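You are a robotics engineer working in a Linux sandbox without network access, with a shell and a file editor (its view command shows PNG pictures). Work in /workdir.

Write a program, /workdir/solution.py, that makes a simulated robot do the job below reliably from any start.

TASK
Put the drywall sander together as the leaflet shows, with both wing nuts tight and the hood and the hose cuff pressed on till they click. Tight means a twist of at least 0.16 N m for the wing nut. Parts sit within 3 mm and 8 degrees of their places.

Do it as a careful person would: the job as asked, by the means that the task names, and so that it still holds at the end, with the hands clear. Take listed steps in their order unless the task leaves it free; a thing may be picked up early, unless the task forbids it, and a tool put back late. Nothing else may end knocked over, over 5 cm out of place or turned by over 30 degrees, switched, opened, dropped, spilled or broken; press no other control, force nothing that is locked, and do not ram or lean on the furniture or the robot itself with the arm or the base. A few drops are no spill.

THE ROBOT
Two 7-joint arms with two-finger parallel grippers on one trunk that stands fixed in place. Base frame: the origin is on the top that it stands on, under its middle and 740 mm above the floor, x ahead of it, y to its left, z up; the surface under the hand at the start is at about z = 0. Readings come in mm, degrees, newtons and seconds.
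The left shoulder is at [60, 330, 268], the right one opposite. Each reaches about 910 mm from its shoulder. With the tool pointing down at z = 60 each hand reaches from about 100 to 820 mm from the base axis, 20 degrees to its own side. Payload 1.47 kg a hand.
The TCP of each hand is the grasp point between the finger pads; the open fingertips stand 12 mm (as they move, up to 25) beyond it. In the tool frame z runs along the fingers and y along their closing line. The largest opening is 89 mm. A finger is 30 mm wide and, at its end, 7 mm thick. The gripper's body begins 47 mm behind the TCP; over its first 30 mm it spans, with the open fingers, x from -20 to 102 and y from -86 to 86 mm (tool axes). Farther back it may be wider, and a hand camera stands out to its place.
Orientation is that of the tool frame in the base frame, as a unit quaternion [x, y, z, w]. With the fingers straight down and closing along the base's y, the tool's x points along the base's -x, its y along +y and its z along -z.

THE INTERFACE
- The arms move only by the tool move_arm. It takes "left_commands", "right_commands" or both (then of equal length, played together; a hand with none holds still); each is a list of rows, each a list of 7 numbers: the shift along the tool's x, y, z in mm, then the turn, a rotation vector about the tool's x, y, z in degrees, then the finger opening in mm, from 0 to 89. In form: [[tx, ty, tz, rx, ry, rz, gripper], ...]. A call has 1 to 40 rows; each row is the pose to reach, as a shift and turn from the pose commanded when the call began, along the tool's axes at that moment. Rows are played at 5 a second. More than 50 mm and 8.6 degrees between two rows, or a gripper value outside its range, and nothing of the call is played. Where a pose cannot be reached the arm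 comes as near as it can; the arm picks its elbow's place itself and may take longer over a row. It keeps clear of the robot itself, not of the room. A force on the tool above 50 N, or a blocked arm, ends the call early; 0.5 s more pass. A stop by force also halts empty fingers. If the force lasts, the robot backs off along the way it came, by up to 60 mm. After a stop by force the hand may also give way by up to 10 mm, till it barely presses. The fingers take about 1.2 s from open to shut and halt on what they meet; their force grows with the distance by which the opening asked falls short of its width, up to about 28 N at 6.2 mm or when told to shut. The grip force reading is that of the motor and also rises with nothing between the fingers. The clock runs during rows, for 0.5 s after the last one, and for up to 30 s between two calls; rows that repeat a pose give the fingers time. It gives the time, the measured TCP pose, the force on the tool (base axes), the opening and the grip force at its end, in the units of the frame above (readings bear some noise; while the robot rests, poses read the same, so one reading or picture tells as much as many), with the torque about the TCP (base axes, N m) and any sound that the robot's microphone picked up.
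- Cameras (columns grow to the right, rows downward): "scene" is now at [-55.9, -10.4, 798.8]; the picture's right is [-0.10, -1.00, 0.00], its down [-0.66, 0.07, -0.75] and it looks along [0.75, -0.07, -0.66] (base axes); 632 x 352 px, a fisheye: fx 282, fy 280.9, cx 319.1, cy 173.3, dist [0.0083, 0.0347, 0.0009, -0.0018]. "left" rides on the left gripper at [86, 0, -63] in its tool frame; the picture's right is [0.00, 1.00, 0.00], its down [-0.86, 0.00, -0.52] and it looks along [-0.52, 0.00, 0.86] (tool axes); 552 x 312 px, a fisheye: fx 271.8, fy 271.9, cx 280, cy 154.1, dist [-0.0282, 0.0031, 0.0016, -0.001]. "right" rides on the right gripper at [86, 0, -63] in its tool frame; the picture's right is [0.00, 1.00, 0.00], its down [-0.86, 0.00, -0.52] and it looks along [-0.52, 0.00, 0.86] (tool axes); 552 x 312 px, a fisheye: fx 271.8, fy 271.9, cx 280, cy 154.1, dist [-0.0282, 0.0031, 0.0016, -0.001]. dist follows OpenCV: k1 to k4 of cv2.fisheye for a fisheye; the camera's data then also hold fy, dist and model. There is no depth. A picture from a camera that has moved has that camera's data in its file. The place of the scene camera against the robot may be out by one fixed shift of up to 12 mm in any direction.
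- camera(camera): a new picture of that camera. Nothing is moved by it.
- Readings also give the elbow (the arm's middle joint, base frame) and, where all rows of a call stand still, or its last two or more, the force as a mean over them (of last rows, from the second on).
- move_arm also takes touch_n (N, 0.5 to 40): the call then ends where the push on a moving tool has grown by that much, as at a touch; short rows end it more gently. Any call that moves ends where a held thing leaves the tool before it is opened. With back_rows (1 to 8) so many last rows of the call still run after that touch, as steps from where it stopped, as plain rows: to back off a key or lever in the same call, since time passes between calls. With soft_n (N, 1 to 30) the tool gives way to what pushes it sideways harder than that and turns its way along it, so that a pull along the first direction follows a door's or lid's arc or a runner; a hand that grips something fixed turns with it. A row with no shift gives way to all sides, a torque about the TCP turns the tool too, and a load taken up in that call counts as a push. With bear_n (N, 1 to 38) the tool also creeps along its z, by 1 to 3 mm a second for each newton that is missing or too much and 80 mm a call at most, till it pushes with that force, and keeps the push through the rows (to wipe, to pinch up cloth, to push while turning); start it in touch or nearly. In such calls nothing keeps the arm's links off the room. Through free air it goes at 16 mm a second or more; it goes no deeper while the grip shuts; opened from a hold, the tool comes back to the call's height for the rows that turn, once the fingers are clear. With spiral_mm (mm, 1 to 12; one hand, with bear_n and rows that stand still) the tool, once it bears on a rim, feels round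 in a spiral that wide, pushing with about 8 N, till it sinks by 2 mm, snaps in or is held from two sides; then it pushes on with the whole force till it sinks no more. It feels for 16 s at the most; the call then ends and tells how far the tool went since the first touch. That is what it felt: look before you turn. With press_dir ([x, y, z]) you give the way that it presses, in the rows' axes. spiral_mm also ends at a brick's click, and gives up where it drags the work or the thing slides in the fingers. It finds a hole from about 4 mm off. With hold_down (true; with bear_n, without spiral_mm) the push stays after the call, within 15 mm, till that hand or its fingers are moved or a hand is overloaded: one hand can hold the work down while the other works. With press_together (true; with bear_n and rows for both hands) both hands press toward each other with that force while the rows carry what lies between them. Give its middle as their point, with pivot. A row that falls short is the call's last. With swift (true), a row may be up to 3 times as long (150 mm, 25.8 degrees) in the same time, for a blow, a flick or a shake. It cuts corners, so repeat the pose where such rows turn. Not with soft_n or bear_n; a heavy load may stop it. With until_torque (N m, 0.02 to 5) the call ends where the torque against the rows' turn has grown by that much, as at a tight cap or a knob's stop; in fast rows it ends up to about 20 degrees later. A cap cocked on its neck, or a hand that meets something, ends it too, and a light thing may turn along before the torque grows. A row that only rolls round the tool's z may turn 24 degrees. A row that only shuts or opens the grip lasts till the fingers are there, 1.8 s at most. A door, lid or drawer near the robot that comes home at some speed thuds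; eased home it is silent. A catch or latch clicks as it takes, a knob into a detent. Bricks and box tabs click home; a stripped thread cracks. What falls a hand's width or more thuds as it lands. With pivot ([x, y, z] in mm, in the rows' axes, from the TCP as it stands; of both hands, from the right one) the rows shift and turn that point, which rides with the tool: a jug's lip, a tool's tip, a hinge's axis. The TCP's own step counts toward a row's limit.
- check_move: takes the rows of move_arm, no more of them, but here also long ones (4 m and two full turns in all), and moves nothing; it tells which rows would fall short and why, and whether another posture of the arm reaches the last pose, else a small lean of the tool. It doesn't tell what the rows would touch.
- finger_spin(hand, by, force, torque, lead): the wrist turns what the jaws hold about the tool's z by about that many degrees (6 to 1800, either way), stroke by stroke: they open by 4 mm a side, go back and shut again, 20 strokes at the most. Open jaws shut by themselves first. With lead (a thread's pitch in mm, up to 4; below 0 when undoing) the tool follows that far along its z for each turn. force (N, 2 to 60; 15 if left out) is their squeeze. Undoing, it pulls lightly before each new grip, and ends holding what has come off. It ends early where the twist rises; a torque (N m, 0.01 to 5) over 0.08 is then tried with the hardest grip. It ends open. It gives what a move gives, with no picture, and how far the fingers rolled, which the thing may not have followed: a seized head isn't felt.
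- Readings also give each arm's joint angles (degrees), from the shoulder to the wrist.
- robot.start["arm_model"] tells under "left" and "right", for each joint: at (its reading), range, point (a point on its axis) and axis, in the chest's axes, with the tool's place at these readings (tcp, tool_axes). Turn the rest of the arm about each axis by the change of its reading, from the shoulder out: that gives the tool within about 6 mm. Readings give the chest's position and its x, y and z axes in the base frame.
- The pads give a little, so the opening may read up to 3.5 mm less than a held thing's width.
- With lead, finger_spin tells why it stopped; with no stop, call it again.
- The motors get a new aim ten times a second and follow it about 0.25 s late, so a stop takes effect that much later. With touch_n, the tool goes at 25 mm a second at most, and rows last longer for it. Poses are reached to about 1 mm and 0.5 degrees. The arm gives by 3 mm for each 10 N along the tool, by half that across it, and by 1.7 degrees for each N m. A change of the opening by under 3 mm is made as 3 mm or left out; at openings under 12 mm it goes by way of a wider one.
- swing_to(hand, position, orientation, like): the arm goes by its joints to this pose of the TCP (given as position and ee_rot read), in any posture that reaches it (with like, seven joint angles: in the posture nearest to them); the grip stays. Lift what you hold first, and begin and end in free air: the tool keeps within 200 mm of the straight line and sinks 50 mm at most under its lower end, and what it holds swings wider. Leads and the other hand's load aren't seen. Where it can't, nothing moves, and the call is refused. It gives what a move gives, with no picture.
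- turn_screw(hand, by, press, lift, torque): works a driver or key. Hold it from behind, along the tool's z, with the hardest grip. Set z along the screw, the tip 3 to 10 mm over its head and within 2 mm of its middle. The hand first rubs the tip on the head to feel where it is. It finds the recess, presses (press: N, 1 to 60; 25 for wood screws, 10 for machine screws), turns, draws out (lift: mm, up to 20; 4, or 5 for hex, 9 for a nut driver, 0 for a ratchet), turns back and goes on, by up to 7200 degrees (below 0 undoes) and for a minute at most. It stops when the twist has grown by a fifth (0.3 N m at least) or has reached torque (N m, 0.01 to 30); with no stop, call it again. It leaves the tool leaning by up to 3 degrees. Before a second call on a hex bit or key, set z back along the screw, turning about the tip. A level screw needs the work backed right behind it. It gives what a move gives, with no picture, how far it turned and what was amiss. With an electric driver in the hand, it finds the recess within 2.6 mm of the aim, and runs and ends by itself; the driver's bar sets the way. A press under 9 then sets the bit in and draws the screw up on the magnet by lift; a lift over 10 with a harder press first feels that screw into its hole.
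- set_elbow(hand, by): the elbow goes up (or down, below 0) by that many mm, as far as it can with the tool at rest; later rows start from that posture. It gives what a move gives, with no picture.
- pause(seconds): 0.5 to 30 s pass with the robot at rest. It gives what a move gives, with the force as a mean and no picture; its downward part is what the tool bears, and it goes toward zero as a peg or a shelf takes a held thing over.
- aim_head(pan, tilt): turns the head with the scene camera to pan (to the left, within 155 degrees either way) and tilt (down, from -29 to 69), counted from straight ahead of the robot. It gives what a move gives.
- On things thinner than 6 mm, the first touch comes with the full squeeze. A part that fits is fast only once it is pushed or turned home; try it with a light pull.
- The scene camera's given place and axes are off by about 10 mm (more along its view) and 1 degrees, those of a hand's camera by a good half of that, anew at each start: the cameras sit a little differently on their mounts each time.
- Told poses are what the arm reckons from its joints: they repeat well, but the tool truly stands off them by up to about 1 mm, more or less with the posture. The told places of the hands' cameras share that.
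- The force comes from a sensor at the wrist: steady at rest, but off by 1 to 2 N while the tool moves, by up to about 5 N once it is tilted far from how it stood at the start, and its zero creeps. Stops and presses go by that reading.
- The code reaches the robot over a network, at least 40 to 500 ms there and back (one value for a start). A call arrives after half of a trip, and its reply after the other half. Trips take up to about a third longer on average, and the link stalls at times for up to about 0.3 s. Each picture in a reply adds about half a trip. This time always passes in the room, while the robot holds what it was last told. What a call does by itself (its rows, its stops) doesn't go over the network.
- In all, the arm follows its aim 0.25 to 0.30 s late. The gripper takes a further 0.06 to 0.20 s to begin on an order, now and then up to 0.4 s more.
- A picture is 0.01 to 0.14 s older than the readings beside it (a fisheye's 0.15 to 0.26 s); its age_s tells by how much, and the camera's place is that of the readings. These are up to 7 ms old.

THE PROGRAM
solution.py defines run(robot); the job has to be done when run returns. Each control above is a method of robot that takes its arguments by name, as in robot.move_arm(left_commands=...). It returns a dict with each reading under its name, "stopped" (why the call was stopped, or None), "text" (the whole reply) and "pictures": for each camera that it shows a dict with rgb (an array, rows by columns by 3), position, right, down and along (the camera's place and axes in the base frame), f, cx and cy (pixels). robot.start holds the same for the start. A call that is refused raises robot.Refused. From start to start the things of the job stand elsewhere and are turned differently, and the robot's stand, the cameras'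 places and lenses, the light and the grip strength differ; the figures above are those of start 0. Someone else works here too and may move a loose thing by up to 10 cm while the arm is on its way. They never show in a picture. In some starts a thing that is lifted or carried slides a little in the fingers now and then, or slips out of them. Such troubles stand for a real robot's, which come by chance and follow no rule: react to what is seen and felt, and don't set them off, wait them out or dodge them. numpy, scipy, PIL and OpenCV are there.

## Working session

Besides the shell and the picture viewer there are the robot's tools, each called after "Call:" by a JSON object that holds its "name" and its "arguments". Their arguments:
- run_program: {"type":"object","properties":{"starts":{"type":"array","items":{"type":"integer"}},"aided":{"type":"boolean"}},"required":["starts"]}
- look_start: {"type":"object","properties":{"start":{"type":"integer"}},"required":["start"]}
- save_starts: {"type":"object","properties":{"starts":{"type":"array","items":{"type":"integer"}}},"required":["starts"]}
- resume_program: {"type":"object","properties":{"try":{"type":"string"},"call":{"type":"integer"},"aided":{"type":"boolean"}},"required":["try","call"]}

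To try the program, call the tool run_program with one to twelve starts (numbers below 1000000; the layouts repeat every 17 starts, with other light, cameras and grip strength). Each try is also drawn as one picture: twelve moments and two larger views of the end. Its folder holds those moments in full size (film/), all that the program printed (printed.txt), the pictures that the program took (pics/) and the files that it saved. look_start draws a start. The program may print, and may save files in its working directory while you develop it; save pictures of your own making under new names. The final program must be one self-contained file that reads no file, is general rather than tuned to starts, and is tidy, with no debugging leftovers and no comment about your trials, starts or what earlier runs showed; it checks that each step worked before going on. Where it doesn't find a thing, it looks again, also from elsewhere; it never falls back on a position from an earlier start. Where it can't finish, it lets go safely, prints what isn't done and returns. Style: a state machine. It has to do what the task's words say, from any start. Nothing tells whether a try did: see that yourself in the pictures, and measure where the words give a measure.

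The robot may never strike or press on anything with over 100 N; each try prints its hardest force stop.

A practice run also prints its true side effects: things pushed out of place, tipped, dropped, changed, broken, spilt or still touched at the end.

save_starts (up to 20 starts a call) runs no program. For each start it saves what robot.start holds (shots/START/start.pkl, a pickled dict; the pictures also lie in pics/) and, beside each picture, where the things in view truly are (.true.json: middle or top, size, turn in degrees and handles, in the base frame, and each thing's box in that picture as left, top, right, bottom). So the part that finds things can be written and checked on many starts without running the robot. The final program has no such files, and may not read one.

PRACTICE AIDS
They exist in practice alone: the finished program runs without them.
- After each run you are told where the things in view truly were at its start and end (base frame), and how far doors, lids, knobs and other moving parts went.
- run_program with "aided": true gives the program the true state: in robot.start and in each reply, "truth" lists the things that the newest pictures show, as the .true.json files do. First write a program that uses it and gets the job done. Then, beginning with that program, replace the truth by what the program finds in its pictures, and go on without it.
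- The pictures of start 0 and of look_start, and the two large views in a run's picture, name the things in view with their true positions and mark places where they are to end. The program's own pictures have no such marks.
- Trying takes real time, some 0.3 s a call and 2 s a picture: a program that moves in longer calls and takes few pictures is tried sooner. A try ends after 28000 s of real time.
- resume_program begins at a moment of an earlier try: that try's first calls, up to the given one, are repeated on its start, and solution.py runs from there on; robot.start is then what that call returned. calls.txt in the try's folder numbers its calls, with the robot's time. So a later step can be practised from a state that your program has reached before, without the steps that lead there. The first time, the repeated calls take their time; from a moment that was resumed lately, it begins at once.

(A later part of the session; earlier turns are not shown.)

```bash
cd /workdir; cat src/25_vision.py src/40_grasps.py
```

```text
# ---------------------------------------------------------------- seeing

def ramp(value, zero, one):
    return np.clip((value - zero) / (one - zero), 0, 1).astype(np.float32)


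def sample(image, pixels):
    pixels = np.asarray(pixels, np.float32)
    return cv2.remap(image, pixels[..., 0], pixels[..., 1], cv2.INTER_LINEAR, borderValue=0)


class Picture:
    """A hand camera's picture, with its geometry and its colour masks."""

    def __init__(self, data, arm):
        self.data, self.arm = data, arm
        self.tool, self.opening = arm.tool, arm.width
        axes = np.array([data["right"], data["down"], data["along"]], float).T
        self.told = inverse(self.tool) @ pose(Rotation.from_matrix(axes).as_matrix(), data["position"])
        self.rgb = np.asarray(data["rgb"], np.float32)
        self.size = self.rgb.shape[1::-1]
        self.lit = cv2.erode((cv2.blur(self.rgb.max(2), (5, 5)) > 6).astype(np.uint8), np.ones((7, 7)))
        self.masks = self.colour_masks()

    def colour_masks(self):
        """Soft masks, judged against the tan of the table so that a colour cast drops out."""
        red, green, blue = np.moveaxis(np.log(cv2.GaussianBlur(self.rgb, (0, 0), 0.7) + 6), 2, 0)
        warmth, redness = red - blue, red - green
        tan = (warmth > 0.25) & (warmth < 0.9) & (redness > 0.1 * warmth) & (redness < 0.6 * warmth) & (green > 4)
        if tan.sum() < 500:
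            tan = self.lit > 0
        warmth, redness = warmth - np.median(warmth[tan]), redness - np.median(redness[tan])
        light = green - np.median(green[tan])
        self.light, self.redness, self.warmth = light, redness, warmth
        masks = {"blue": ramp(warmth, -0.65, -1.05), "red": ramp(redness, 0.25, 0.65)}
        masks["black"] = ramp(light, -0.45, -0.85) * ramp(warmth, -0.05, -0.25) * (1 - masks["blue"])
        masks["untanned"] = ramp(warmth, -0.13, -0.31)
        masks["grey"] = masks["untanned"] * (1 - masks["blue"])
        masks["hood"] = np.clip(masks["blue"] + masks["black"], 0, 1)
        return masks

    def camera(self, mount=None):
        mount = self.arm.mount if mount is None else mount
        return self.tool @ pose(mount[:3, :3] @ self.told[:3, :3], self.told[:3, 3] + mount[:3, 3])

    @property
    def eye(self):
        return self.camera()[:3, 3]

    def project(self, points, mount=None):
        x, y, z = np.moveaxis(apply(inverse(self.camera(mount)), points), -1, 0)
        off = np.hypot(x, y) + 1e-9
        angle = np.minimum(np.arctan2(off, z), 1.5)
        bent = angle * np.polyval([*self.data["dist"][::-1], 1], angle ** 2) / off
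        return np.stack([self.data["cx"] + self.data["f"] * bent * x, self.data["cy"] + self.data["fy"] * bent * y], -1)

    def open_view(self, hidden=()):
        """Where the picture is not covered by the fingers or by the things named."""
        view = self.lit.copy()
        covers = [(self.tool, solid) for solid in finger_solids(self.opening)]
        for place, solid in covers + [(thing.place, solid) for thing in hidden for solid in thing.shape.solids]:
            corners = apply(place, solid.corners)
            if apply(inverse(self.camera()), corners)[:, 2].max() > 20:
                pixels = self.project(np.vstack([corners, (corners + np.roll(corners, 1, 0)) / 2]))
                cv2.fillConvexPoly(view, cv2.convexHull(pixels.round().astype(np.int32)), 0)
        margin = 5 if self.arm.calibrated else 25
        return cv2.erode(view, np.ones((margin, margin))).astype(np.float32)

    def shows(self, point, margin=20):
        pixel = self.project(point)
        return np.all(pixel > margin) and np.all(pixel < np.array(self.size) - margin)


class Chart:
    """A level plane as a raster, onto which pictures and outlines are cast."""

    def __init__(self, middle, half, scale, yaw=0.0):
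        self.frame, self.scale = shift(*middle) @ spin(z=yaw), scale
        self.reach = np.ceil(np.array(half, float) * scale).astype(int)
        self.shape = tuple(2 * self.reach[::-1] + 1)

    def points(self, cells):
        flat = (np.asarray(cells, float) - self.reach) / self.scale
        return apply(self.frame, np.concatenate([flat, np.zeros(flat.shape[:-1] + (1,))], -1))

    def cells(self, points, eye=None):
        """Where points fall on the chart, straight down or as seen from an eye."""
        local = apply(inverse(self.frame), points)
        if eye is not None:
            eye = apply(inverse(self.frame), eye)
            local = eye + (local - eye) * eye[2] / np.maximum(eye[2] - local[..., 2:], 0.1 * eye[2])
        return local[..., :2] * self.scale + self.reach

    def pixels(self, picture):
        return picture.project(self.points(np.moveaxis(np.indices(self.shape)[::-1], 0, -1)))

    def shadow(self, solids, place, eye):
        image = np.zeros(self.shape, np.uint8)
        for solid in solids:
            hull = cv2.convexHull((self.cells(apply(place, solid.corners), eye) * 16).astype(np.int32))
            cv2.fillConvexPoly(image, hull, 1, shift=4)
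        return image


def contour(solids, place, picture, spacing):
    """Points on a shape's outline as a picture sees it (in the shape's frame), with outward normals."""
    eye = picture.eye
    corners = [apply(place, solid.corners) for solid in solids]
    along = np.vstack(corners).mean(0) - eye
    along /= np.linalg.norm(along)
    right = np.cross(picture.camera()[:3, 1], along)
    axes = np.array([right, np.cross(along, right)]) / np.linalg.norm(right)

    def flat(points):
        return (points - eye) @ axes.T / np.maximum((points - eye) @ along, 1)[:, None]

    rims = [points[cv2.convexHull(flat(points).astype(np.float32), returnPoints=False)[:, 0]] for points in corners]
    found, ahead = [], []
    for rim in rims:
        loop = np.vstack([rim, rim[:1]])
        run = np.r_[0, np.cumsum(np.linalg.norm(np.diff(flat(loop), axis=0), axis=1))]
        marks = np.arange(0.3, run[-1] * np.linalg.norm(rim.mean(0) - eye) / spacing)
        marks *= spacing / np.linalg.norm(rim.mean(0) - eye)
        here, next_ = (np.stack([np.interp(marks + d, run, loop[:, k]) for k in range(3)], 1) for d in (0, 1e-4))
        keep = np.ones(len(here), bool)
        for other in rims:
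            if other is not rim:
                a = flat(other)
                edge = np.roll(a, -1, 0) - a
                offset = flat(here)[:, None] - a
                side = (edge[:, 0] * offset[..., 1] - edge[:, 1] * offset[..., 0]) / np.linalg.norm(edge, axis=1)
                keep &= side.min(1) < -0.003
        found.append(here[keep])
        ahead.append(next_[keep])
    found, ahead = np.vstack(found), np.vstack(ahead)
    tangent = picture.project(ahead) - picture.project(found)
    tangent /= np.linalg.norm(tangent, axis=1, keepdims=True) + 1e-12
    return apply(inverse(place), found), np.c_[tangent[:, 1], -tangent[:, 0]]


def edge_search(mask, view, pixels, normals, reach):
    """How far along each normal the mask ends, and how clean that edge is (0 to 1)."""
    steps = np.arange(-reach - 2.5, reach + 3, 0.5)
    probes = pixels[:, None] + steps[:, None] * normals[:, None]
    profile = sample(mask, probes)
    total = np.c_[np.zeros(len(profile)), np.cumsum(profile, 1)]
    inner, outer = total[:, 5:-5] - total[:, :-10], total[:, 10:] - total[:, 5:-5]
    places = steps[4:-5] + 0.25
    best = (np.arange(len(profile)), ((inner - outer) / 5 - 0.25 * (places / reach) ** 2).argmax(1))
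    first = best[1]
    high, low = profile[best[0], first], profile[best[0], first + 9]
    share = ((inner + outer)[best] / 10 - low) / np.maximum(high - low, 0.2)
    visible = sample(view, probes)[best[0][:, None], first[:, None] + np.array([0, 9])].min(1) > 0.99
    return places[first] + 5 * np.clip(share - 0.5, -0.3, 0.3), np.clip(high - low, 0, 1) * visible, visible


class Sighting:
    """A pose fitted to pictures; `match` is the share of the outline that lies on clean edges."""

    def __init__(self, place, match):
        self.place, self.match = place, match


def refine(shape, place, looks, spread, reaches=(7, 4, 2.5, 2.5), mask=None):
    """Fits a shape's outline to (picture, open view) pairs.

    spread: how far the pose may stray, as x, y, z and three turns in the shape's own axes.
    """
    start = place
    spacing = max(shape.radius / 25, 1.2)

    def posed(x):
        return shift(*x[:3]) @ start @ about(shape.middle, spin(*x[3:6]))

    x, match = np.zeros(6 + len(looks)), 0.0
    weights = 1 / np.r_[spread, np.full(len(looks), 0.6)]
    for reach in reaches:
        edges, good, seen = [], 0, 0
        for index, (picture, view) in enumerate(looks):
            points, normals = contour(shape.solids, posed(x), picture, spacing)
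            pixels = picture.project(apply(posed(x), points))
            offset, clean, visible = edge_search(picture.masks[mask or shape.mask], view, pixels, normals, reach)
            edges.append((picture, points, normals, pixels + offset[:, None] * normals, clean * (clean > 0.3)))
            good += np.sum((clean > 0.4) & (np.abs(offset - x[6 + index]) < 1.3))
            seen += max(visible.sum(), 0.4 * len(points))
        match = good / max(seen, 1)

        def misfit(x):
            place = posed(x)
            return np.concatenate([
                (np.sum((target - picture.project(apply(place, points))) * normals, 1) + x[6 + index]) * clean
                for index, (picture, points, normals, target, clean) in enumerate(edges)])

        for _ in range(3):
            error = misfit(x)
            slope = np.array([misfit(x + 0.01 * unit) - error for unit in np.eye(len(x))]).T / 0.01
            trust = 0.3 / (1 + (error / (0.3 * reach)) ** 2)
            x -= np.linalg.solve(slope.T @ (trust[:, None] * slope) + np.diag(weights ** 2),
                                 slope.T @ (trust * error) + weights ** 2 * x)
    return Sighting(posed(x), match)


def search(shape, near, reach, ground, looks):
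    """Tries a shape in each way of resting and at each yaw round a point; the likeliest poses first."""
    scale = min(40 / shape.radius, 1.6)
    size = 1.5 * shape.radius + 0.6 * shape.corners[:, 2].max() + 8
    middle = (near[0], near[1], ground)
    small, large = Chart(middle, (size, size), scale), Chart(middle, (size + reach, size + reach), scale)
    votes = []
    for picture, view in looks:
        pixels = large.pixels(picture)
        votes.append(sample((2 * picture.masks[shape.mask] - 1) * view, pixels))
    band = np.ones((9, 9), np.uint8)
    found = []
    for rest, yaws in shape.rests:
        for yaw in yaws:
            place = shape.resting(spin(z=yaw) @ rest, near, ground)
            score = 0
            for (picture, _), vote in zip(looks, votes):
                inside = small.shadow(shape.solids, place, picture.eye)
                template = (2.0 * inside - cv2.dilate(inside, band)).astype(np.float32)
                score = score + cv2.matchTemplate(vote, template, cv2.TM_CCORR) / max(np.abs(template).sum(), 1)
            _, best, _, cell = cv2.minMaxLoc(score)
            found.append((best / len(looks), shift(*(np.array(cell) - large.reach + small.reach) / scale) @ place))
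    return sorted(found, key=lambda item: -item[0])


def find_holes(picture, plate):
    """Pixels of the plate's ten dark holes, as (hole index, pixel) pairs."""
    chart = Chart(apply(plate, (0, 0, PLATE_TOP)), (90, 42), 3.0, heading(plate[:3, 0]))
    pixels = chart.pixels(picture)
    light, view = sample(picture.light, pixels), sample(picture.open_view(), pixels)
    radius = np.hypot(*np.mgrid[-24:25, -24:25]) / chart.scale
    disc, rim = radius < 4, (radius > 6) & (radius < 7.5)
    darkness = cv2.filter2D(light, -1, rim / rim.sum() - disc / disc.sum()) * (cv2.erode(view, np.ones((41, 41))) > 0.99)
    expected = chart.cells(apply(plate, PLATE_HOLES)).round().astype(int)
    loose = cv2.dilate(darkness, np.ones((13, 13)))
    x, y = (np.arange(-36, 37),) * 2
    total = sum(loose[np.ix_(v + y, u + x)] for u, v in expected)
    offset = np.array(cv2.minMaxLoc(cv2.GaussianBlur(total, (0, 0), 3))[3]) - 36
    holes = []
    for index, (u, v) in enumerate(expected + offset):
        _, best, _, cell = cv2.minMaxLoc(darkness[v - 14:v + 15, u - 14:u + 15])
        u, v = np.array(cell) + (u - 14, v - 14)
        patch = np.exp(light[v - 24:v + 25, u - 24:u + 25])
        if best > 0.3 and patch.shape == disc.shape:
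            inside, outside = np.median(patch[disc]), np.median(patch[rim])
            weight = ramp(patch, 0.7 * outside + 0.3 * inside, 0.3 * outside + 0.7 * inside) * (radius < 7)
            if abs(weight.sum() / chart.scale ** 2 / (np.pi * 25) - 1) < 0.25 and weight[rim].mean() < 0.1:
                moments = cv2.moments(weight)
                centre = np.array([moments["m10"], moments["m01"]]) / moments["m00"] + (u - 24, v - 24)
                holes.append((index, picture.project(chart.points(centre))))
    return holes


def fit_holes(pictures, plate, calibrate=False):
    """The plate's pose from its holes, and with `calibrate` the camera's place on the hand too."""
    seen = [(picture, holes) for picture in pictures for holes in [find_holes(picture, plate)] if len(holes) >= 5]
    if len(seen) < (3 if calibrate else 1):
        return None

    def unpack(x):
        mount = shift(*x[3:6]) @ spin(*x[6:9]) if calibrate else None
        return shift(*x[:2]) @ plate @ spin(z=x[2]), mount

    def misfit(x):
        place, mount = unpack(x)
        errors = [picture.project(apply(place, PLATE_HOLES[[i for i, _ in holes]]), mount) - [p for _, p in holes]
                  for picture, holes in seen]
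        return np.r_[np.concatenate(errors).ravel(), x[3:6] / 12, x[6:9] / 1.0]

    fit = least_squares(misfit, np.zeros(9 if calibrate else 3), loss="soft_l1", f_scale=0.7)
    return *unpack(fit.x), np.sqrt(np.mean(fit.fun ** 2))


# ---------------------------------------------------------------- grasps

MOST_LEAN = 56.0


def pinch(*contacts, closing):
    return np.array(contacts, float), np.array(closing, float)


def all_round(radius, z):
    return [pinch(*apply(spin(z=a), [(-radius, 0, z), (radius, 0, z)]), closing=spin(z=a)[:3, 0])
            for a in range(0, 180, 15)]


def wing_tips(up):
    """The level pinch across a nut's wing tips, given the way that is up in the nut's frame."""
    roll = np.clip(wrap(heading(up), 180), -25, 25) if abs(up[2]) < 0.7 else 0
    edge = -1.5 * np.sign(roll)
    return pinch((-edge, -19, 16), (edge, 19, 16), closing=spin(z=roll)[:3, 1])


class Handling:
    """How a shape may be taken: to fit it (from above, so deep), to turn it, and how far aslant it may be let go."""

    def __init__(self, fitting, depths, turning, slant):
        self.fitting, self.depths, self.turning, self.slant = fitting, depths, turning, slant


HANDLING = {
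    BAR: Handling([pinch((-13, 0, 10), (13, 0, 10), closing=(1, 0, 0))], (7.5, 6, 4.5, 3),
                  [pinch((-13, y, z), (13, y, z), closing=(1, 0, 0)) for y in (0, -25, 25) for z in (1, 9)]
                  + [pinch((x, y, 0), (x, y, 10), closing=(0, 0, 1)) for x in both(9) for y in (0, -25, 25)], 50),
    NUT: Handling([wing_tips(UP)], (10, 8),
                  [pinch((0, 0, 0), (0, -11, 21), (0, 11, 21), closing=(0, 0, 1)),
                   pinch((-7.5, 0, 10), (7.5, 0, 10), closing=(1, 0, 0))], 24),
    GRID: Handling([pinch((0, -3.5, 21), (0, 3.5, 21), closing=(0, 1, 0))], (10.5, 8),
                   [pinch((x, -3.5, 18), (x, 3.5, 18), closing=(0, 1, 0)) for x in (0, -15, 15)]
                   + [pinch((x, -23, z), (x, 23, z), closing=(0, 1, 0)) for x in (0, -40, 40) for z in (1, 5)], 40),
    HOOD: Handling([pinch((-10, -14, 70), (-10, 14, 70), closing=(0, 1, 0))], (12,),
                   [pinch((x, -14, 70), (x, 14, 70), closing=(0, 1, 0)) for x in (-10, -35)]
                   + [pinch((44, 0, 58), (76, 0, 58), closing=(1, 0, 0))], 22),
    RING: Handling(all_round(21.5, 18), (13, 10, 7),
                   all_round(21.5, 13) + all_round(21.5, 5), 40),
    CUFF: Handling(all_round(17.5, 48), (12,), all_round(17.5, 46) + all_round(20, 14), 18),
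}


class Grasp:
    """An arm's hold on a part: the tool's pose in the part's frame, the width, and the opening before."""

    def __init__(self, arm, tool, width, opening):
        self.arm, self.tool, self.width, self.opening = arm, tool, width, opening


def hand_balls(tools, opening):
    return placed_balls(tools, np.vstack([finger_balls(opening), HAND_BALLS]))


def lean_angles(directions):
    """How far each direction is from straight up."""
    return np.degrees(np.arccos(np.clip(directions[..., 2], -1, 1)))


class Planner:
    """Chooses how a part is taken and where it goes."""

    def __init__(self, cell):
        self.room, self.arms = cell.room, cell.arms

    def options(self, place, pinch, approaches, offsets, strain):
        """Grasps by one pinch that an arm reaches, as (merit, margin, arm's number, tool pose) arrays."""
        contacts, closing = pinch
        span = contacts @ closing
        tip = tip_length(np.ptp(span))
        middle = contacts.mean(0) + closing * ((span.min() + span.max()) / 2 - span.mean())
        first = -UP if abs(closing[2]) < 0.5 else np.array([1.0, 0, 0])
        turns = Rotation.from_rotvec(np.outer(approaches, closing), degrees=True).as_matrix()
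        frames = np.concatenate([turns @ np.array([np.cross(y, first), y, first]).T for y in (closing, -closing)])
        lean, later = lean_angles(-frames[:, :, 2] @ place[:3, :3].T), strain(-frames[:, :, 2])
        keep = np.maximum(lean, later) <= MOST_LEAN
        cost = 0.004 * (lean ** 2 + later ** 2)[keep] + 8 * abs(place[2, :3] @ closing)
        frames = frames[keep]
        steps = np.array([(across, 0, tip - depth) for across, depth in offsets])
        tools = np.tile(np.eye(4), (len(frames), len(steps), 1, 1))
        tools[..., :3, :3] = frames[:, None]
        tools[..., :3, 3] = middle - steps @ frames.transpose(0, 2, 1)
        sunk = np.maximum(0.3 - self.room.headroom(placed_balls(place @ tools, finger_ends(np.ptp(span)))), 0)
        tools[..., :3, 3] += sunk[..., None] * place[2, :3]
        touch = (contacts - tools[..., None, :3, 3]) @ tools[..., :3, :3]
        margin = np.minimum(PAD_HALF_WIDTH - np.abs(touch[..., 0]), tip - touch[..., 2]).min(-1)
        comfort = np.array([arm.reaches(place @ tools[:, 0]) for arm in self.arms]).T
        merit = (1.5 * np.minimum(margin, 7) + 0.1 * margin - cost[:, None])[..., None] + 4 * comfort[:, None]
        attitude, offset, arm = np.nonzero(((margin > 1.4) & (sunk < 2))[..., None] & (comfort > 0.1)[:, None])
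        return merit[attitude, offset, arm], arm, tools[attitude, offset]

    def grasps(self, part, place, pinches, approaches, offsets, strain=lambda hands: np.zeros(len(hands))):
        """The grasps for which there is room, the best first; strain tells the hand's lean at setting down."""
        body = Thing(part.shape, place)
        waiting = []
        for pinch_ in pinches:
            if abs(place[2, :3] @ pinch_[1]) < 0.45:
                width = float(np.ptp(pinch_[0] @ pinch_[1]))
                merit, arms, tools = self.options(place, pinch_, approaches, offsets, strain)
                waiting += zip(merit, arms, tools, itertools.repeat(width))
        waiting.sort(key=lambda item: -item[0])
        ready = []
        while waiting or ready:
            if waiting and (not ready or ready[-1][0] < waiting[0][0] + 6):
                batch, waiting = waiting[:200], waiting[200:]
                for width in {item[3] for item in batch}:
                    merit, arms, tools, _ = zip(*[item for item in batch if item[3] == width])
                    room, opening = self.room_to_close(part, body, place @ np.array(tools), width)
                    ready += [(merit[i] + 1.5 * min(room[i], 4), Grasp(self.arms[arms[i]], tools[i], width, opening[i]))
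                              for i in np.flatnonzero(room > 0.8)]
                ready.sort(key=lambda item: item[0])
            else:
                grasp = ready.pop()[1]
                tool = place @ grasp.tool
                if self.free_above(part, body, tool, grasp.opening) and grasp.arm.can_descend(tool):
                    yield grasp

    def room_to_close(self, part, body, tools, width):
        """The room for fingers that close on a part, and the opening that gives the most."""
        shut = hand_balls(tools, width)
        room = np.where(self.room.headroom(shut) > 0.2, self.room.elbowroom(shut, [part]), -1)
        openings = np.minimum(width + np.array([16, 11, 7]), WIDE_OPEN)
        rooms = np.full((len(openings), len(tools)), -1.0)
        for row, opening in zip(rooms, openings):
            todo = (room > 0.8) & (rooms.max(0) < 4)
            balls = hand_balls(tools[todo], opening)
            row[todo] = np.minimum(self.room.elbowroom(balls, [part]), body.distance(balls))
        return np.minimum(room, rooms.max(0)), openings[rooms.argmax(0)]

    def free_above(self, part, body, tool, opening):
        balls = hand_balls([shift(z=z) @ tool for z in (3, 7, 12, 20, 30, HOVER)], opening)
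        return min(self.room.elbowroom(balls, [part]).min(), body.distance(balls).min()) > 0.8

    def fitting(self, part, place, seats):
        """A grasp with which the part can go straight to one of its seats, and those seats."""
        handling = HANDLING[part.shape]
        if lean_angles(place[:3, 2]) > 25:
            return None
        offsets = itertools.product((0,) if part.shape is NUT else (0, -4, 4), handling.depths)
        for grasp in itertools.islice(self.grasps(part, place, handling.fitting, [0], list(offsets)), 40):
            usable = self.usable_seats(part, grasp, seats)
            if usable:
                return grasp, usable
        return None

    def usable_seats(self, part, grasp, seats):
        """The seats at which the arm has room with this grasp, the most comfortable first."""
        sweep = [spin(z=-angle) for angle in range(0, 181, 30)] if part.shape is NUT else [spin()]
        tools = np.array([seat @ turn @ grasp.tool for seat in seats for turn in sweep])
        room = self.room.elbowroom(hand_balls(tools, grasp.width + 6), [part]).reshape(len(seats), -1).min(1)
        body = self.room.elbowroom(placed_balls(tools, HAND_BALLS), [part]).reshape(len(seats), -1).min(1)
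        comfort = grasp.arm.reaches(tools).reshape(len(seats), -1).min(1) * (room > -1) * np.clip(body / 25, 0, 1)
        return [seats[i] for i in np.argsort(-comfort) if comfort[i] > 0.2]

    def spots(self, part):
        """Places on the boards, the roomiest first."""
        cells = [(x, y, BOARD_FLOOR) for x in range(-75, 76, 25) for y in range(-75, 76, 25)]
        points = np.vstack([apply(board.place, cells) for board in self.room.all(BOARD)])
        room = self.room.elbowroom(np.c_[points + 3 * UP, np.full(len(points), 35)][:, None], [part])
        merit = room - 0.04 * np.linalg.norm(points - part.middle, axis=1)
        chosen = []
        for point in points[np.argsort(-merit)]:
            if all(np.linalg.norm(point - other) > 45 for other in chosen):
                chosen.append(point)
        return chosen[:16]

    def put_downs(self, part, grasp, up, spots):
        """Poses for the part on a free spot, with its direction `up` upwards, the best first."""
        attitude = spin(*-lean_of(up))
        flat = part.shape.resting(attitude, (0, 0), 0) @ grasp.tool
        balls = hand_balls([flat], grasp.width)[0]
        if (balls[:, 2] - balls[:, 3]).min() < -1:
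            return []
        places = np.array([part.shape.resting(spin(z=yaw) @ attitude, spot, spot[2])
                           for spot in spots for yaw in range(0, 360, 20)])
        tools = places @ grasp.tool
        around = self.room.elbowroom(placed_balls(places, part.shape.balls), [part])
        hand = self.room.elbowroom(hand_balls(tools, grasp.width + 16), [part])
        merit = np.minimum(around, 35) / 35 + np.minimum(hand, 20) / 20 - np.repeat(np.arange(len(spots)), 18) / 30
        roomy = np.flatnonzero((around > 10) & (hand > 5))
        comfort = grasp.arm.reaches(tools[roomy])
        best = [roomy[i] for i in np.argsort(-merit[roomy] - comfort) if comfort[i] > 0.25][:14]
        return [places[i] for i in best if grasp.arm.can_descend(tools[i])]

    def staging(self, part, seats):
        """A grasp and put-downs that bring a part nearer to being fitted: upright, else laid over, else moved."""
        handling, spots = HANDLING[part.shape], self.spots(part)
        offsets = list(itertools.product(range(-12, 13, 2), np.arange(2, 13, 1.5)))
        now = part.place[2, :3]
        pinches = handling.turning + ([wing_tips(now)] if part.shape is NUT else [])
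        for slant in (handling.slant, 100, None):
            if slant == 100 and lean_angles(now) < 135:
                continue

            def strain(hands):
                if slant is None:
                    return np.degrees(np.arccos(np.clip(hands @ now, -1, 1)))
                return np.maximum(lean_angles(hands) - slant, 0)

            tried = 0
            for grasp in self.grasps(part, part.place, pinches, np.arange(0, 360, 7.5), offsets, strain):
                hand = -grasp.tool[:3, 2]
                tilt = slant and np.clip(lean_angles(hand) - 30, 0, slant)
                up = now if slant is None else spin(*lean_of(hand) * tilt / max(lean_angles(hand), 1))[:3, 2]
                places = self.put_downs(part, grasp, up, spots)
                tried += 1 if places else 0.1
                if slant == handling.slant:
                    places = list(itertools.islice(
                        (P for P in places[:12] if self.fitting(part, settled(part.shape, P), seats)), 3))
                if places:
                    return grasp, places[:6]
                if tried > 6:
                    break
        return None


def settled(shape, place):
    """Where a part that is let go a little aslant comes to stand."""
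    foot = apply(place, shape.corners)[:, 2].min()
    return shape.resting(pose((spin(*-lean_of(place[:3, 2])) @ place)[:3, :3]), apply(place, shape.middle), foot)
```

```bash
cd /workdir; cat dev/xlib.py dev/build.py dev/x5.py dev/x4.py dev/x3.py dev/show.py dev/hand.py dev/ds.py dev/vis.py dev/collect.py dev/mock.py dev/t1.py
```

```text
import pickle,time,os
np.set_printoptions(precision=2,suppress=True,linewidth=200)
NAMES={'sander plate':PLATE,'clamp bar':BAR,'wing nut':NUT,'dust grid':GRID,'sander hood':HOOD,'suction ring':RING,'hose cuff':CUFF,'sander hood board':BOARD,'sander parts board':BOARD}
class Cell:
    def __init__(s,robot):
        s.robot=robot; s.reading=dict({'arm_model':MODEL},**robot.start)
        s.arms=[Arm(s,'left'),Arm(s,'right')]; s.room=Room([a.chain.shoulder for a in s.arms]); s.n=0; s.dice=np.random.default_rng(0); s.pics=[]; s.truth=TRUTH
        for t in s.truth:
            if t['name'] in NAMES and 'yaw' in t:
                sh=NAMES[t['name']]; s.room.things.append(Thing(sh,shift(*t['centre'])@spin(z=t['yaw'])@shift(*-sh.middle)))
                if sh is BOARD: s.room.things[-1].place[2,3]=0; s.room.things.append(Thing(RIM,s.room.things[-1].place))
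                if t['tilt']>20: s.room.things[-1].place=sh.resting(spin(z=t['yaw'])@(spin(x=t['tilt']) if sh is HOOD else spin(y=t['tilt'])@spin(z=17*(sh is NUT))),t['centre'],6 if t['centre'][2]>12 else 0)
            if t['name']=='sander leaflet': s.room.things.append(Thing(LEAFLET,shift(*t['centre'][:2])@spin(z=t['yaw']+90)@shift(-96)@spin(y=27)))
    def call(s,name,**k):
        s.reading=getattr(s.robot,name)(**k); s.n+=1
        extra={a:b for a,b in s.reading.items() if 'sound' in a and b}
        if extra or s.reading['stopped']: print('   ',name,s.reading['time_s'],s.reading['stopped'],extra)
        return s.reading
    def note(s,t): print('note',t)
    def shot(s,a,tag=''):
        o=s.robot.camera(camera=a.name); s.truth=o.get('truth',[])
        s.pics.append(dict(o['pictures'][a.name],tool=a.tool,tag=tag,arm=a.name,width=a.width,mount=a.mount))
        return Picture(o['pictures'][a.name],a)
    def tell(s,name):
        for t in s.truth:
            if t['name']==name: print('   truth',name,t.get('centre'),t.get('yaw'),t.get('tilt'))
    def save(s): pickle.dump(dict(pics=s.pics),open('data.pkl','wb'))
def view(at,yaw,el,d):
    T=tool_pose((0,0,0),yaw,59-el); C=T@CAMERA_ON_TOOL
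    return shift(*(np.array(at)-C[:3,2]*d-C[:3,3]))@T
def near(a,yaws):
    now=tool_angles(a.commanded)[1]; return sorted(yaws,key=lambda y:abs(wrap(y-now)))
def look(c,a,goals,tag=''):
    a.travel_to_any(goals,rest=1); return c.shot(a,tag)
def calibrate(c,a):
    P=c.room.all(PLATE)[0]; b=heading(P.middle-a.chain.shoulder); pics=[]
    for dy in (-130,130): pics.append(look(c,a,[view(P.middle+[-60,dy,0],yaw,90,330) for yaw in (0,15,-15,30,-30)],'survey'))
    for dy,el,d in ((60,80,230),(130,60,170),(230,70,200),(300,55,170)):
        try: pics.append(look(c,a,[view(P.middle,b+dy+e,el,d+k) for k in (0,50) for e in (0,15,-15,30,-30)],'plate'))
        except Setback as e: print(e)
    for _ in range(2):
        place,a.mount,rms=fit_holes(pics,P.place,True); a.calibrated=True
    print(a.name,'mount',a.mount[:3,3],turn_vector(a.mount),'rms',rms,'plate',place[:3,3],heading(place[:3,0]))
    return place
def state(a,tag):
    print(tag,'t',a.cell.reading['time_s'],'p',a.tool[:3,3],'yaw %.1f'%tool_angles(a.tool)[1],'w',a.width,'F',a.read('contact_force'),'T',np.round(a.read('ft_torque'),3).tolist())
def grasp_pose(point,closing,approach,width,across=0,depth=8):
    y=np.array(closing,float); z=np.array(approach,float); x=np.cross(y,z)
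    return pose(np.array([x,y,z]).T,np.array(point)-across*x-(tip_length(width)-depth)*z)
def pick(c,a,goals,opening,back=50):
    a.grip(opening)
    T=goals[np.argmax(a.reaches(goals))]
    a.travel(shift(z=back)@T,then=[T]); a.move(T,step=12,rest=1); state(a,'at')
    a.grip(0); state(a,'shut'); a.move(shift(z=back)@T,step=12,rest=1); state(a,'lifted'); return T
def find(c,a,shape,at,ground):
    pp=[look(c,a,[view(at,yaw,el,170+k) for k in (0,60) for el in (80,65) for yaw in near(a,range(0,360,30))],shape.name)]
    y0=tool_angles(a.commanded)[1]
    pp.append(look(c,a,[view(at,y0+dy,el,170+k) for k in (0,60) for el in (55,70) for dy in (60,-60,90,-90,30,-30,0)],shape.name))
    looks=[(p,p.open_view()) for p in pp]
    H=search(shape,at,25,ground,looks); r=max([refine(shape,h[1],looks,[20,20,2,8,8,15]) for h in H[:3]],key=lambda r:r.match)
    print('found',shape.name,apply(r.place,shape.middle),'axis',r.place[:3,2],'up',r.place[2,:3],'match',r.match); c.tell(shape.name); return shift(z=ground-apply(r.place,shape.corners)[:,2].min())@r.place

def run(robot):
    c=Cell(robot); L,R=c.arms
    try: go(c,L,R)
    finally: c.save()
def last(c): print('   >>',c.reading['text'].split('head pan, tilt')[1].split('\n',1)[-1])
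def drop(c,shape,x):
    t=min(c.room.all(shape),key=lambda n:abs(n.middle[0]-x)); c.room.things.remove(t); return t

def seats(shape,plate,k=1):
    if shape is BAR: return [plate@shift(120*k,0,14)@spin(z=a) for a in (0,180)]
    if shape is NUT: return [plate@shift(120*k,0,24)@spin(z=a) for a in range(0,360,20)]
    if shape in (GRID,HOOD): return [plate@shift(0,0,14)@spin(z=a) for a in (0,180)]
    return [plate@shift(60*k,0,40 if shape is RING else 60)@spin(z=a) for a in range(0,360,15)]
def take(c,part,g):
    a=g.arm; a.other.park(); a.grip(g.opening); T=part.place@g.tool
    print(a.name,'takes',part.shape.name,'lean',lean_angles(-T[:3,2]).round(),'opening',g.opening)
    a.travel(shift(z=HOVER)@T,then=[T]); a.move(shift(z=8)@T,step=15,rest=1); floor=c.room.headroom(placed_balls([T],finger_ends(g.width)))[0]<1; a.move(shift(z=-4*floor)@T,step=2,touch_n=2.5); print('planned',T[:3,3],floor); state(a,'at')
    a.grip(0); state(a,'shut'); part.place=None; a.move(shift(z=HOVER)@T,step=12,rest=1); state(a,'lifted'); c.shot(a,'in hand'); c.tell(TN[part.shape])
def put(c,part,g,P):
    a=g.arm; goal=P@g.tool; print('put lean',lean_angles(-goal[:3,2]).round(),'part tilt',lean_angles(P[:3,2]).round())
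    a.travel(shift(z=HOVER)@goal,then=[goal],rest=1); c.shot(a,'turned'); c.tell(TN[part.shape])
    a.move(shift(z=7)@goal,step=15,rest=1); a.move(shift(z=-4)@goal,step=2,touch_n=2.5); state(a,'set down'); print('goal',goal[:3,3])
    a.grip(g.width+16); c.shot(a,'set'); c.tell(TN[part.shape]); a.move(shift(z=70)@a.commanded); part.place=settled(part.shape,P)
TN={v:k for k,v in NAMES.items()}
import sys,glob,pickle,json
sys.path.insert(0,'/workdir/dev')
from mock import truth
src=''.join(open(f).read() for f in sorted(glob.glob('/workdir/src/*.py')))
i=int(sys.argv[2]); st=pickle.load(open(f'/workdir/shots/{i}/start.pkl','rb'))
import numpy as np
hdr='\nfalse=False\nMODEL='+json.dumps(st['arm_model'],default=lambda a:np.asarray(a).tolist())+'\nTRUTH='+repr([{k:t[k] for k in('name','centre','yaw','tilt')} for t in truth(i)])+'\n'
open('/workdir/solution.py','w').write(src+hdr+open('/workdir/dev/xlib.py').read()+open(sys.argv[1]).read())
print(st['arm_model']['right']['range'])
def go(c,L,R):
    R.mount=shift(3.77,0.73,-9.45)@spin(-0.03,-0.5,0.04); R.calibrated=True; R.opening=0
    drop(c,BAR,405); drop(c,NUT,269); state(R,'begin'); c.shot(R,'begin'); c.tell('wing nut')
    if R.width<30: return
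    Tp=shift(310.9,-130.2,36.7)@spin(*lean_of(np.array([-0.06,0.06,1])))@tool_pose((0,0,0),-141.2)
    G=inverse(shift(311.8,-131.2,6)@spin(z=38.8))@Tp
    N=shift(436.1,36.0,34)@spin(z=9.8+180)
    R.move(shift(z=6)@N@G,rest=2); state(R,'over'); c.shot(R,'over'); c.tell('wing nut')
    R.move(shift(z=-8)@N@G,step=2,touch_n=3); state(R,'touch'); print('foot',(R.tool@inverse(G))[:3,3]); c.shot(R,'touch'); c.tell('wing nut')
    R.play([R.commanded]*2,bear_n=8,spiral_mm=3); state(R,'spiral'); print('foot',(R.tool@inverse(G))[:3,3]); last(c); c.shot(R,'spiral'); c.tell('wing nut')
    for k in range(3):
        N=R.tool@inverse(G)
        R.play([N@spin(z=-a)@G for a in np.arange(1,9)*7.5],bear_n=8,until_torque=0.2); state(R,'turn'); print('foot',(R.tool@inverse(G))[:3,3]); last(c); c.shot(R,'turn'); c.tell('wing nut')
    R.grip(50); R.move(shift(z=40)@R.commanded,rest=1); c.shot(R,'left'); c.tell('wing nut')
def go(c,L,R):
    def snap(a,cams):
        for cam in cams:
            o=c.robot.camera(camera=cam); c.pics.append(dict(o['pictures'][cam],tag=cam,J={x.name:x.joints for x in c.arms},W={x.name:x.width for x in c.arms}))
    for a in (R,L):
        b=a.other; s=a.side
        b.travel_to_any([view((300,s*100,300),s*90+e,el,520) for el in (10,20,30) for e in (0,15,-15)],rest=1)
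        for at,yaw,pitch in (((330,s*60,120),0,0),((330,s*60,160),s*90,-50),((330,s*200,160),180,-50),((250,s*120,160),0,-55)):
            try: a.travel(tool_pose(at,yaw,pitch),rest=1); snap(a,[b.name,'scene'])
            except Setback as e: print(at,yaw,e)
        b.park()
def go(c,L,R):
    L.park(); R.grip(38)
    for pitch in (-60,-70,-75,-80,-85,-90,25,35,45):
        yaw=-90 if pitch<0 else 90
        G=tool_pose((215,140,0),yaw,pitch)
        low=-R.room_for_hand([G])[0]
        balls=apply(G,HAND_BALLS[:,:3])[:,2]-HAND_BALLS[:,3]; k=balls.argmin()
        try: R.travel(shift(z=low+35)@G,rest=3)
        except Setback as e: print(pitch,e); continue
        F0,T0=R.read('contact_force'),R.read('ft_torque')
        R.move(shift(z=low-15)@G,step=2.5,touch_n=5); z=R.tool[2,3]
        R.play([shift(z=-2.5)@R.commanded]*4)
        F,T=R.read('contact_force')-F0,R.read('ft_torque')-T0
        print('pitch',pitch,'model',round(low,1),HAND_BALLS[k],'stop',z,'F',F,'lever y',np.round(1000*T[0]/max(F[2],.1)),'x',np.round(-1000*T[1]/max(F[2],.1)),'J',R.joints)
        if pitch==-80:
            L.travel_to_any([view((215,20,70),y,el,330) for y in (-150,-135,-120) for el in (35,45)],rest=1); c.shot(L,'side'); L.park()
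        R.move(shift(z=60)@R.commanded)
import sys,pickle,glob,numpy as np,cv2
sys.path.insert(0,'/workdir/dev')
from vis import sheet
d=pickle.load(open(glob.glob(f'/workdir/runs/{sys.argv[1]}*/data.pkl')[0],'rb'))['pics']
idx=eval(sys.argv[2]) if len(sys.argv)>2 else range(len(d))
ims=[]
for i in idx:
    p=d[i]; im=p['rgb'][...,::-1].copy()
    if len(sys.argv)>3: im=cv2.resize(im[130:312,170:390],None,fx=2,fy=2,interpolation=cv2.INTER_CUBIC)
    cv2.putText(im,f"{i} {p['tag']}",(60,16),0,.5,(0,255,255),1); ims.append(im)
sheet(ims,3)
print(len(d))
import sys,pickle,glob; sys.path.insert(0,'/workdir/dev')
import numpy as np
from vis import crop,sheet
ims=[]
for spec in sys.argv[2:]:
    run,idx=spec.split(':',1); d=pickle.load(open(glob.glob(f'/workdir/runs/{run}*/data.pkl')[0],'rb'))['pics']
    for i in eval(idx):
        p=d[i]
        for k in('position','right','down','along'): p[k]=np.array(p[k])
        ims.append(crop(p,p['tool'][:3,3]+p['tool'][:3,2]*24,float(sys.argv[1]),300,f"{run} {i} {p['tag']}"))
sheet(ims,5)
import sys,glob,pickle,types,numpy as np,cv2
S=types.ModuleType('S')
exec(''.join(open(f).read() for f in sorted(glob.glob('/workdir/src/*.py'))),S.__dict__)
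globals().update({k:v for k,v in S.__dict__.items() if not k.startswith('__')})
from vis import sheet
np.set_printoptions(precision=2,suppress=True,linewidth=200)
NAMES={'sander plate':PLATE,'clamp bar':BAR,'wing nut':NUT,'dust grid':GRID,'sander hood':HOOD,'suction ring':RING,'hose cuff':CUFF,'sander hood board':BOARD,'sander parts board':BOARD}
RUNS=sorted(glob.glob('/workdir/runs/00[89]_*/data.pkl'))
class FA:
    def __init__(s,n): s.name=n; s.mount=np.eye(4); s.calibrated=False
def dataset(f,cal=True):
    d=pickle.load(open(f,'rb')); arms={n:FA(n) for n in('left','right')}; P=[]
    for p in d['pics']:
        a=arms[p['arm']]; a.tool=p['tool']; a.width=p['width']; q=Picture(p,a); q.tag=p['tag']; P.append(q)
    T=[t for t in d['truth'] if t['name'] in NAMES or t['name']=='sander leaflet']
    t=[t for t in T if t['name']=='sander plate'][0]; plate=shift(*t['centre'][:2])@spin(z=t['yaw'])
    if cal:
        for a in arms.values():
            for _ in range(2):
                r=fit_holes([p for p in P if p.tag in('plate','survey') and p.arm is a],plate,True); a.mount=r[1]; a.calibrated=True; a.plate=r[0]; a.rms=r[2]
    return P,T,arms,plate
def overlay(p,shape,place,out=240,half=None,mask=None):
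    c=apply(place,shape.middle); u=p.project(c); r=half or 1.25*shape.radius*272/np.linalg.norm(c-p.eye)+4; k=out/2/r
    M=np.array([[k,0,out/2-k*u[0]],[0,k,out/2-k*u[1]]])
    src=p.rgb[...,::-1] if mask is None else np.repeat(p.masks[mask][...,None]*200,3,2)
    im=np.clip(cv2.warpAffine(src,M,(out,out),flags=cv2.INTER_CUBIC),0,255).astype(np.uint8)
    for s in shape.solids:
        for q in p.project(apply(place,contour([s],place,p,shape.radius/25)[0]))@M[:,:2].T+M[:,2]: im[min(max(int(q[1]),0),out-1),min(max(int(q[0]),0),out-1)]=(0,255,0)
    return im
def pairs(P,T):
    Q=[p for p in P if p.tag not in('plate','survey')]
    for a,b in zip(Q[::2],Q[1::2]):
        shape=[s for s in NAMES.values() if s.name==a.tag][0]
        c=a.camera()
        t=min([t for t in T if NAMES.get(t['name']) is shape],key=lambda t:angle_between(np.array(t['centre'])-c[:3,3],c[:3,2]))
        yield shape,t,[a,b]
def fitall(shape,t,pp,reach=20):
    looks=[(p,p.open_view()) for p in pp]
    ground=0 if shape is NUT and t['centre'][2]<11 else 6
    H=search(shape,t['centre'],reach,ground,looks)
    sp=[20,20,2,8,8,15]
    R=[refine(shape,h[1],looks,sp) for h in H[:3]]
    return max(R,key=lambda r:r.match),H[0][0]
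import numpy as np, cv2, pickle
def project(p,P):
    P=np.asarray(P,float); d=P-p['position']
    x=d@p['right'];y=d@p['down'];z=d@p['along']
    r=np.hypot(x,y)+1e-12; th=np.arctan2(r,z); k=p['dist']; t2=th*th
    td=th*(1+t2*(k[0]+t2*(k[1]+t2*(k[2]+t2*k[3]))))
    return np.stack([p['cx']+p['f']*td*x/r,p['cy']+p['fy']*td*y/r],-1)
def ray(p,uv):
    uv=np.asarray(uv,float); a=(uv[...,0]-p['cx'])/p['f']; b=(uv[...,1]-p['cy'])/p['fy']
    td=np.hypot(a,b)+1e-12; th=td.copy(); k=p['dist']
    for _ in range(8):
        t2=th*th; th=td/(1+t2*(k[0]+t2*(k[1]+t2*(k[2]+t2*k[3]))))
    s=np.sin(th)/td
    return (a*s)[...,None]*p['right']+(b*s)[...,None]*p['down']+np.cos(th)[...,None]*p['along']
def plane(p,o,ex,ey,w,h,s):
    u,v=np.meshgrid((np.arange(int(w*s))+.5)/s-w/2,(np.arange(int(h*s))+.5)/s-h/2)
    uv=project(p,np.array(o)+u[...,None]*np.array(ex)+v[...,None]*np.array(ey)).astype(np.float32)
    return cv2.remap(p['rgb'][...,::-1].copy(),uv[...,0],uv[...,1],cv2.INTER_CUBIC)
def load(f): return pickle.load(open(f,'rb'))
def crop(p,c,half,out=400,name=None):
    """virtual pinhole view centred on point c, half-width in mm at c"""
    al=np.array(c,float)-p['position']; d=np.linalg.norm(al); al/=d
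    ex=p['right']-al*(p['right']@al); ex/=np.linalg.norm(ex); ey=np.cross(al,ex)
    im=plane(p,c,-ex,-ey,2*half,2*half,out/(2*half)+1e-9)
    if name: cv2.putText(im,name,(3,14),0,.5,(0,255,255),1)
    return im
def sheet(ims,n,f='/workdir/pics/a.png'):
    h=max(i.shape[0] for i in ims); w=max(i.shape[1] for i in ims)
    ims=[cv2.copyMakeBorder(i,0,h-i.shape[0],0,w-i.shape[1],0) for i in ims]
    ims+= [np.zeros_like(ims[0])]*(-len(ims)%n)
    cv2.imwrite(f,np.vstack([np.hstack(ims[i:i+n]) for i in range(0,len(ims),n)]))
import pickle,time
class Cell:
    def __init__(s,robot):
        s.robot=robot; s.reading=robot.start; s.arms=[Arm(s,'left'),Arm(s,'right')]; s.room=Room([a.chain.shoulder for a in s.arms]); s.n={}
    def call(s,name,**k):
        s.n[name]=s.n.get(name,0)+1
        s.reading=getattr(s.robot,name)(**k); return s.reading
    def note(s,t): print('note',t)
NAMES={'sander plate':PLATE,'clamp bar':BAR,'wing nut':NUT,'dust grid':GRID,'sander hood':HOOD,'suction ring':RING,'hose cuff':CUFF,'sander hood board':BOARD,'sander parts board':BOARD}
def view(at,yaw,el,d):
    T=tool_pose((0,0,0),yaw,59-el); C=T@CAMERA_ON_TOOL
    return shift(*(np.array(at)-C[:3,2]*d-C[:3,3]))@T
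def run(robot):
    c=Cell(robot); L,R=c.arms; pics=[]; truth={}
    def learn(o):
        for t in o['truth']:
            key=(t['name'],tuple(t.get('centre',())))
            if key in truth: continue
            truth[key]=t
            if t['name'] in NAMES:
                s=NAMES[t['name']]; c.room.things.append(Thing(s,shift(*t['centre'])@spin(z=t['yaw'])@shift(*-s.middle)))
            if t['name']=='sander leaflet': c.room.things.append(Thing(LEAFLET,shift(*t['centre'][:2])@spin(z=t['yaw']+90)@shift(-96)@spin(y=27)))
    learn(robot.start)
    def shot(a,tag,goals):
        try: a.travel_to_any(goals,rest=1)
        except Setback as e: print(tag,e); return
        o=robot.camera(camera=a.name); learn(o)
        pics.append(dict(o['pictures'][a.name],tool=a.tool,tag=tag,arm=a.name,width=a.width,joints=a.joints))
    def near(a,yaws):
        now=tool_angles(a.commanded)[1]; return sorted(yaws,key=lambda y:abs(wrap(y-now)))
    t0=time.time()
    L.park()
    for a in (R,L):
        for y in (40,250,480):
            shot(a,'survey',[view((x,a.side*y,0),yaw,90,400) for x in (280,) for yaw in (0,15,-15,30,-30,180)])
        P=c.room.all(PLATE)[0]; b=heading(P.middle-a.chain.shoulder)
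        for dy,el,d in ((60,80,230),(130,60,170),(230,70,200),(300,55,170)):
            shot(a,'plate',[view(P.middle,b+dy+e,el,d+k) for k in (0,50) for e in (0,15,-15,30,-30)])
        for th in list(c.room.things):
            if th.shape in ((BAR,NUT,RING,CUFF) if a is R else (GRID,HOOD)):
                d=230 if th.shape is HOOD else 170
                shot(a,th.shape.name,[view(th.middle,yaw,el,d+k) for k in (0,60,120) for el in (80,65,50) for yaw in near(a,range(0,360,30))])
                y0=tool_angles(a.commanded)[1]
                shot(a,th.shape.name,[view(th.middle,y0+dy,el,d+k) for k in (0,60,120) for el in (55,70) for dy in (60,-60,90,-90,30,-30,0)])
        a.park()
    pickle.dump(dict(pics=pics,truth=list(truth.values()),start={k:v for k,v in robot.start.items() if k!='pictures'}),open('data.pkl','wb'))
    print(c.n,len(pics),round(time.time()-t0))
import pickle,json,numpy as np,sys,copy
from scipy.spatial.transform import Rotation
def truth(i):
    out={}
    for c in('scene','left','right'):
        for t in json.load(open(f'/workdir/shots/{i}/pics/000_{c}.true.json'))['things']:
            if 'yaw' in t: out[(t['name'],tuple(t['centre']))]=t
    return list(out.values())
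class Mock:
    class Refused(Exception): pass
    def __init__(s,S,i):
        s.S=S; s.start=pickle.load(open(f'/workdir/shots/{i}/start.pkl','rb')); s.start['truth']=truth(i); s.r=dict(s.start); s.rows=0
        s.ch={h:S.Chain(s.start['arm_model'][h],S.shift(0,0,268)) for h in('left','right')}
        for h in s.ch: s.set(h,np.array(s.start[h+'_joint angles']))
    def set(s,h,q):
        T=s.ch[h].forward(q[None])[0][0]; s.r=dict(s.r,stopped=None)
        s.r[h+'_joint angles']=list(q); s.r[h+'_position']=list(T[:3,3]); s.r[h+'_ee_rot']=list(Rotation.from_matrix(T[:3,:3]).as_quat())
    def move_arm(s,**k):
        S=s.S
        for h in s.ch:
            rows=k.get(h+'_commands')
            if rows:
                assert len(rows)<=40
                q=np.array(s.r[h+'_joint angles']); T=s.ch[h].forward(q[None])[0][0]
                path=[T@S.shift(*r[:3])@S.spin(*r[3:6]) for r in rows]
                for A,B in zip([T]+path,path):
                    d,a=S.gap(A,B); assert d<=50 and a<=24,(d,a)
                Q=s.ch[h].follow(q[None],path); s.rows+=len(rows)+3
                assert not np.isnan(Q).any()
                s.set(h,Q[-1,0]); s.r[h+'_grip_width']=rows[-1][6]
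        return s.r
    def swing_to(s,hand,position,orientation,like): s.set(hand,np.array(like)); return s.r
    def check_move(s,**k): return {'text':'every row is in reach'}
    def camera(s,camera): return dict(s.r,pictures={camera:{}})
if __name__=='__main__':
    sys.path.insert(0,'/workdir'); import solution as S,os
    os.chdir('/tmp')
    for i in map(int,sys.argv[1:]):
        m=Mock(S,i); print('==',i); S.run(m); print(m.rows/5,'s')
import sys; sys.path.insert(0,'/workdir'); sys.path.insert(0,'/workdir/dev')
import solution as S
from solution import *
from mock import Mock,truth
for i in eval(sys.argv[1]):
    S.TRUTH=truth(i); m=Mock(S,i); del_=None; S.MODEL=m.start['arm_model']; c=Cell(m); L,R=c.arms; pl=Planner(c); plate=c.room.all(PLATE)[0].place
    print('== start',i)
    for shape in (BAR,NUT,GRID,HOOD,RING,CUFF):
        for k,part in zip((1,-1),c.room.all(shape)):
            st=seats(shape,plate,k); line=f'{shape.name:12s} {part.middle.round()} '
            for step in range(4):
                t0=time.time(); f=pl.fitting(part,part.place,st)
                if f: line+=f'fit {f[0].arm.name[0]} o{f[0].opening-f[0].width:.0f} n{len(f[1])} ({time.time()-t0:.1f}s)'; break
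                f=pl.staging(part,st)
                if not f: line+='FAIL'; break
                g,P=f[0],f[1][0]; tilt=lean_angles(P[:3,2])
                line+=f"{g.arm.name[0]} w{g.width:.0f} o{g.opening-g.width:.0f} lean {lean_angles(-(part.place@g.tool)[:3,2]):.0f}>{lean_angles(-(P@g.tool)[:3,2]):.0f} tilt {tilt:.0f} at {P[:2,3].round()} ({time.time()-t0:.1f}s) | "
                part.place=settled(shape,P) if tilt<=HANDLING[shape].slant+.1 else P
            print(line); part.place=None
```

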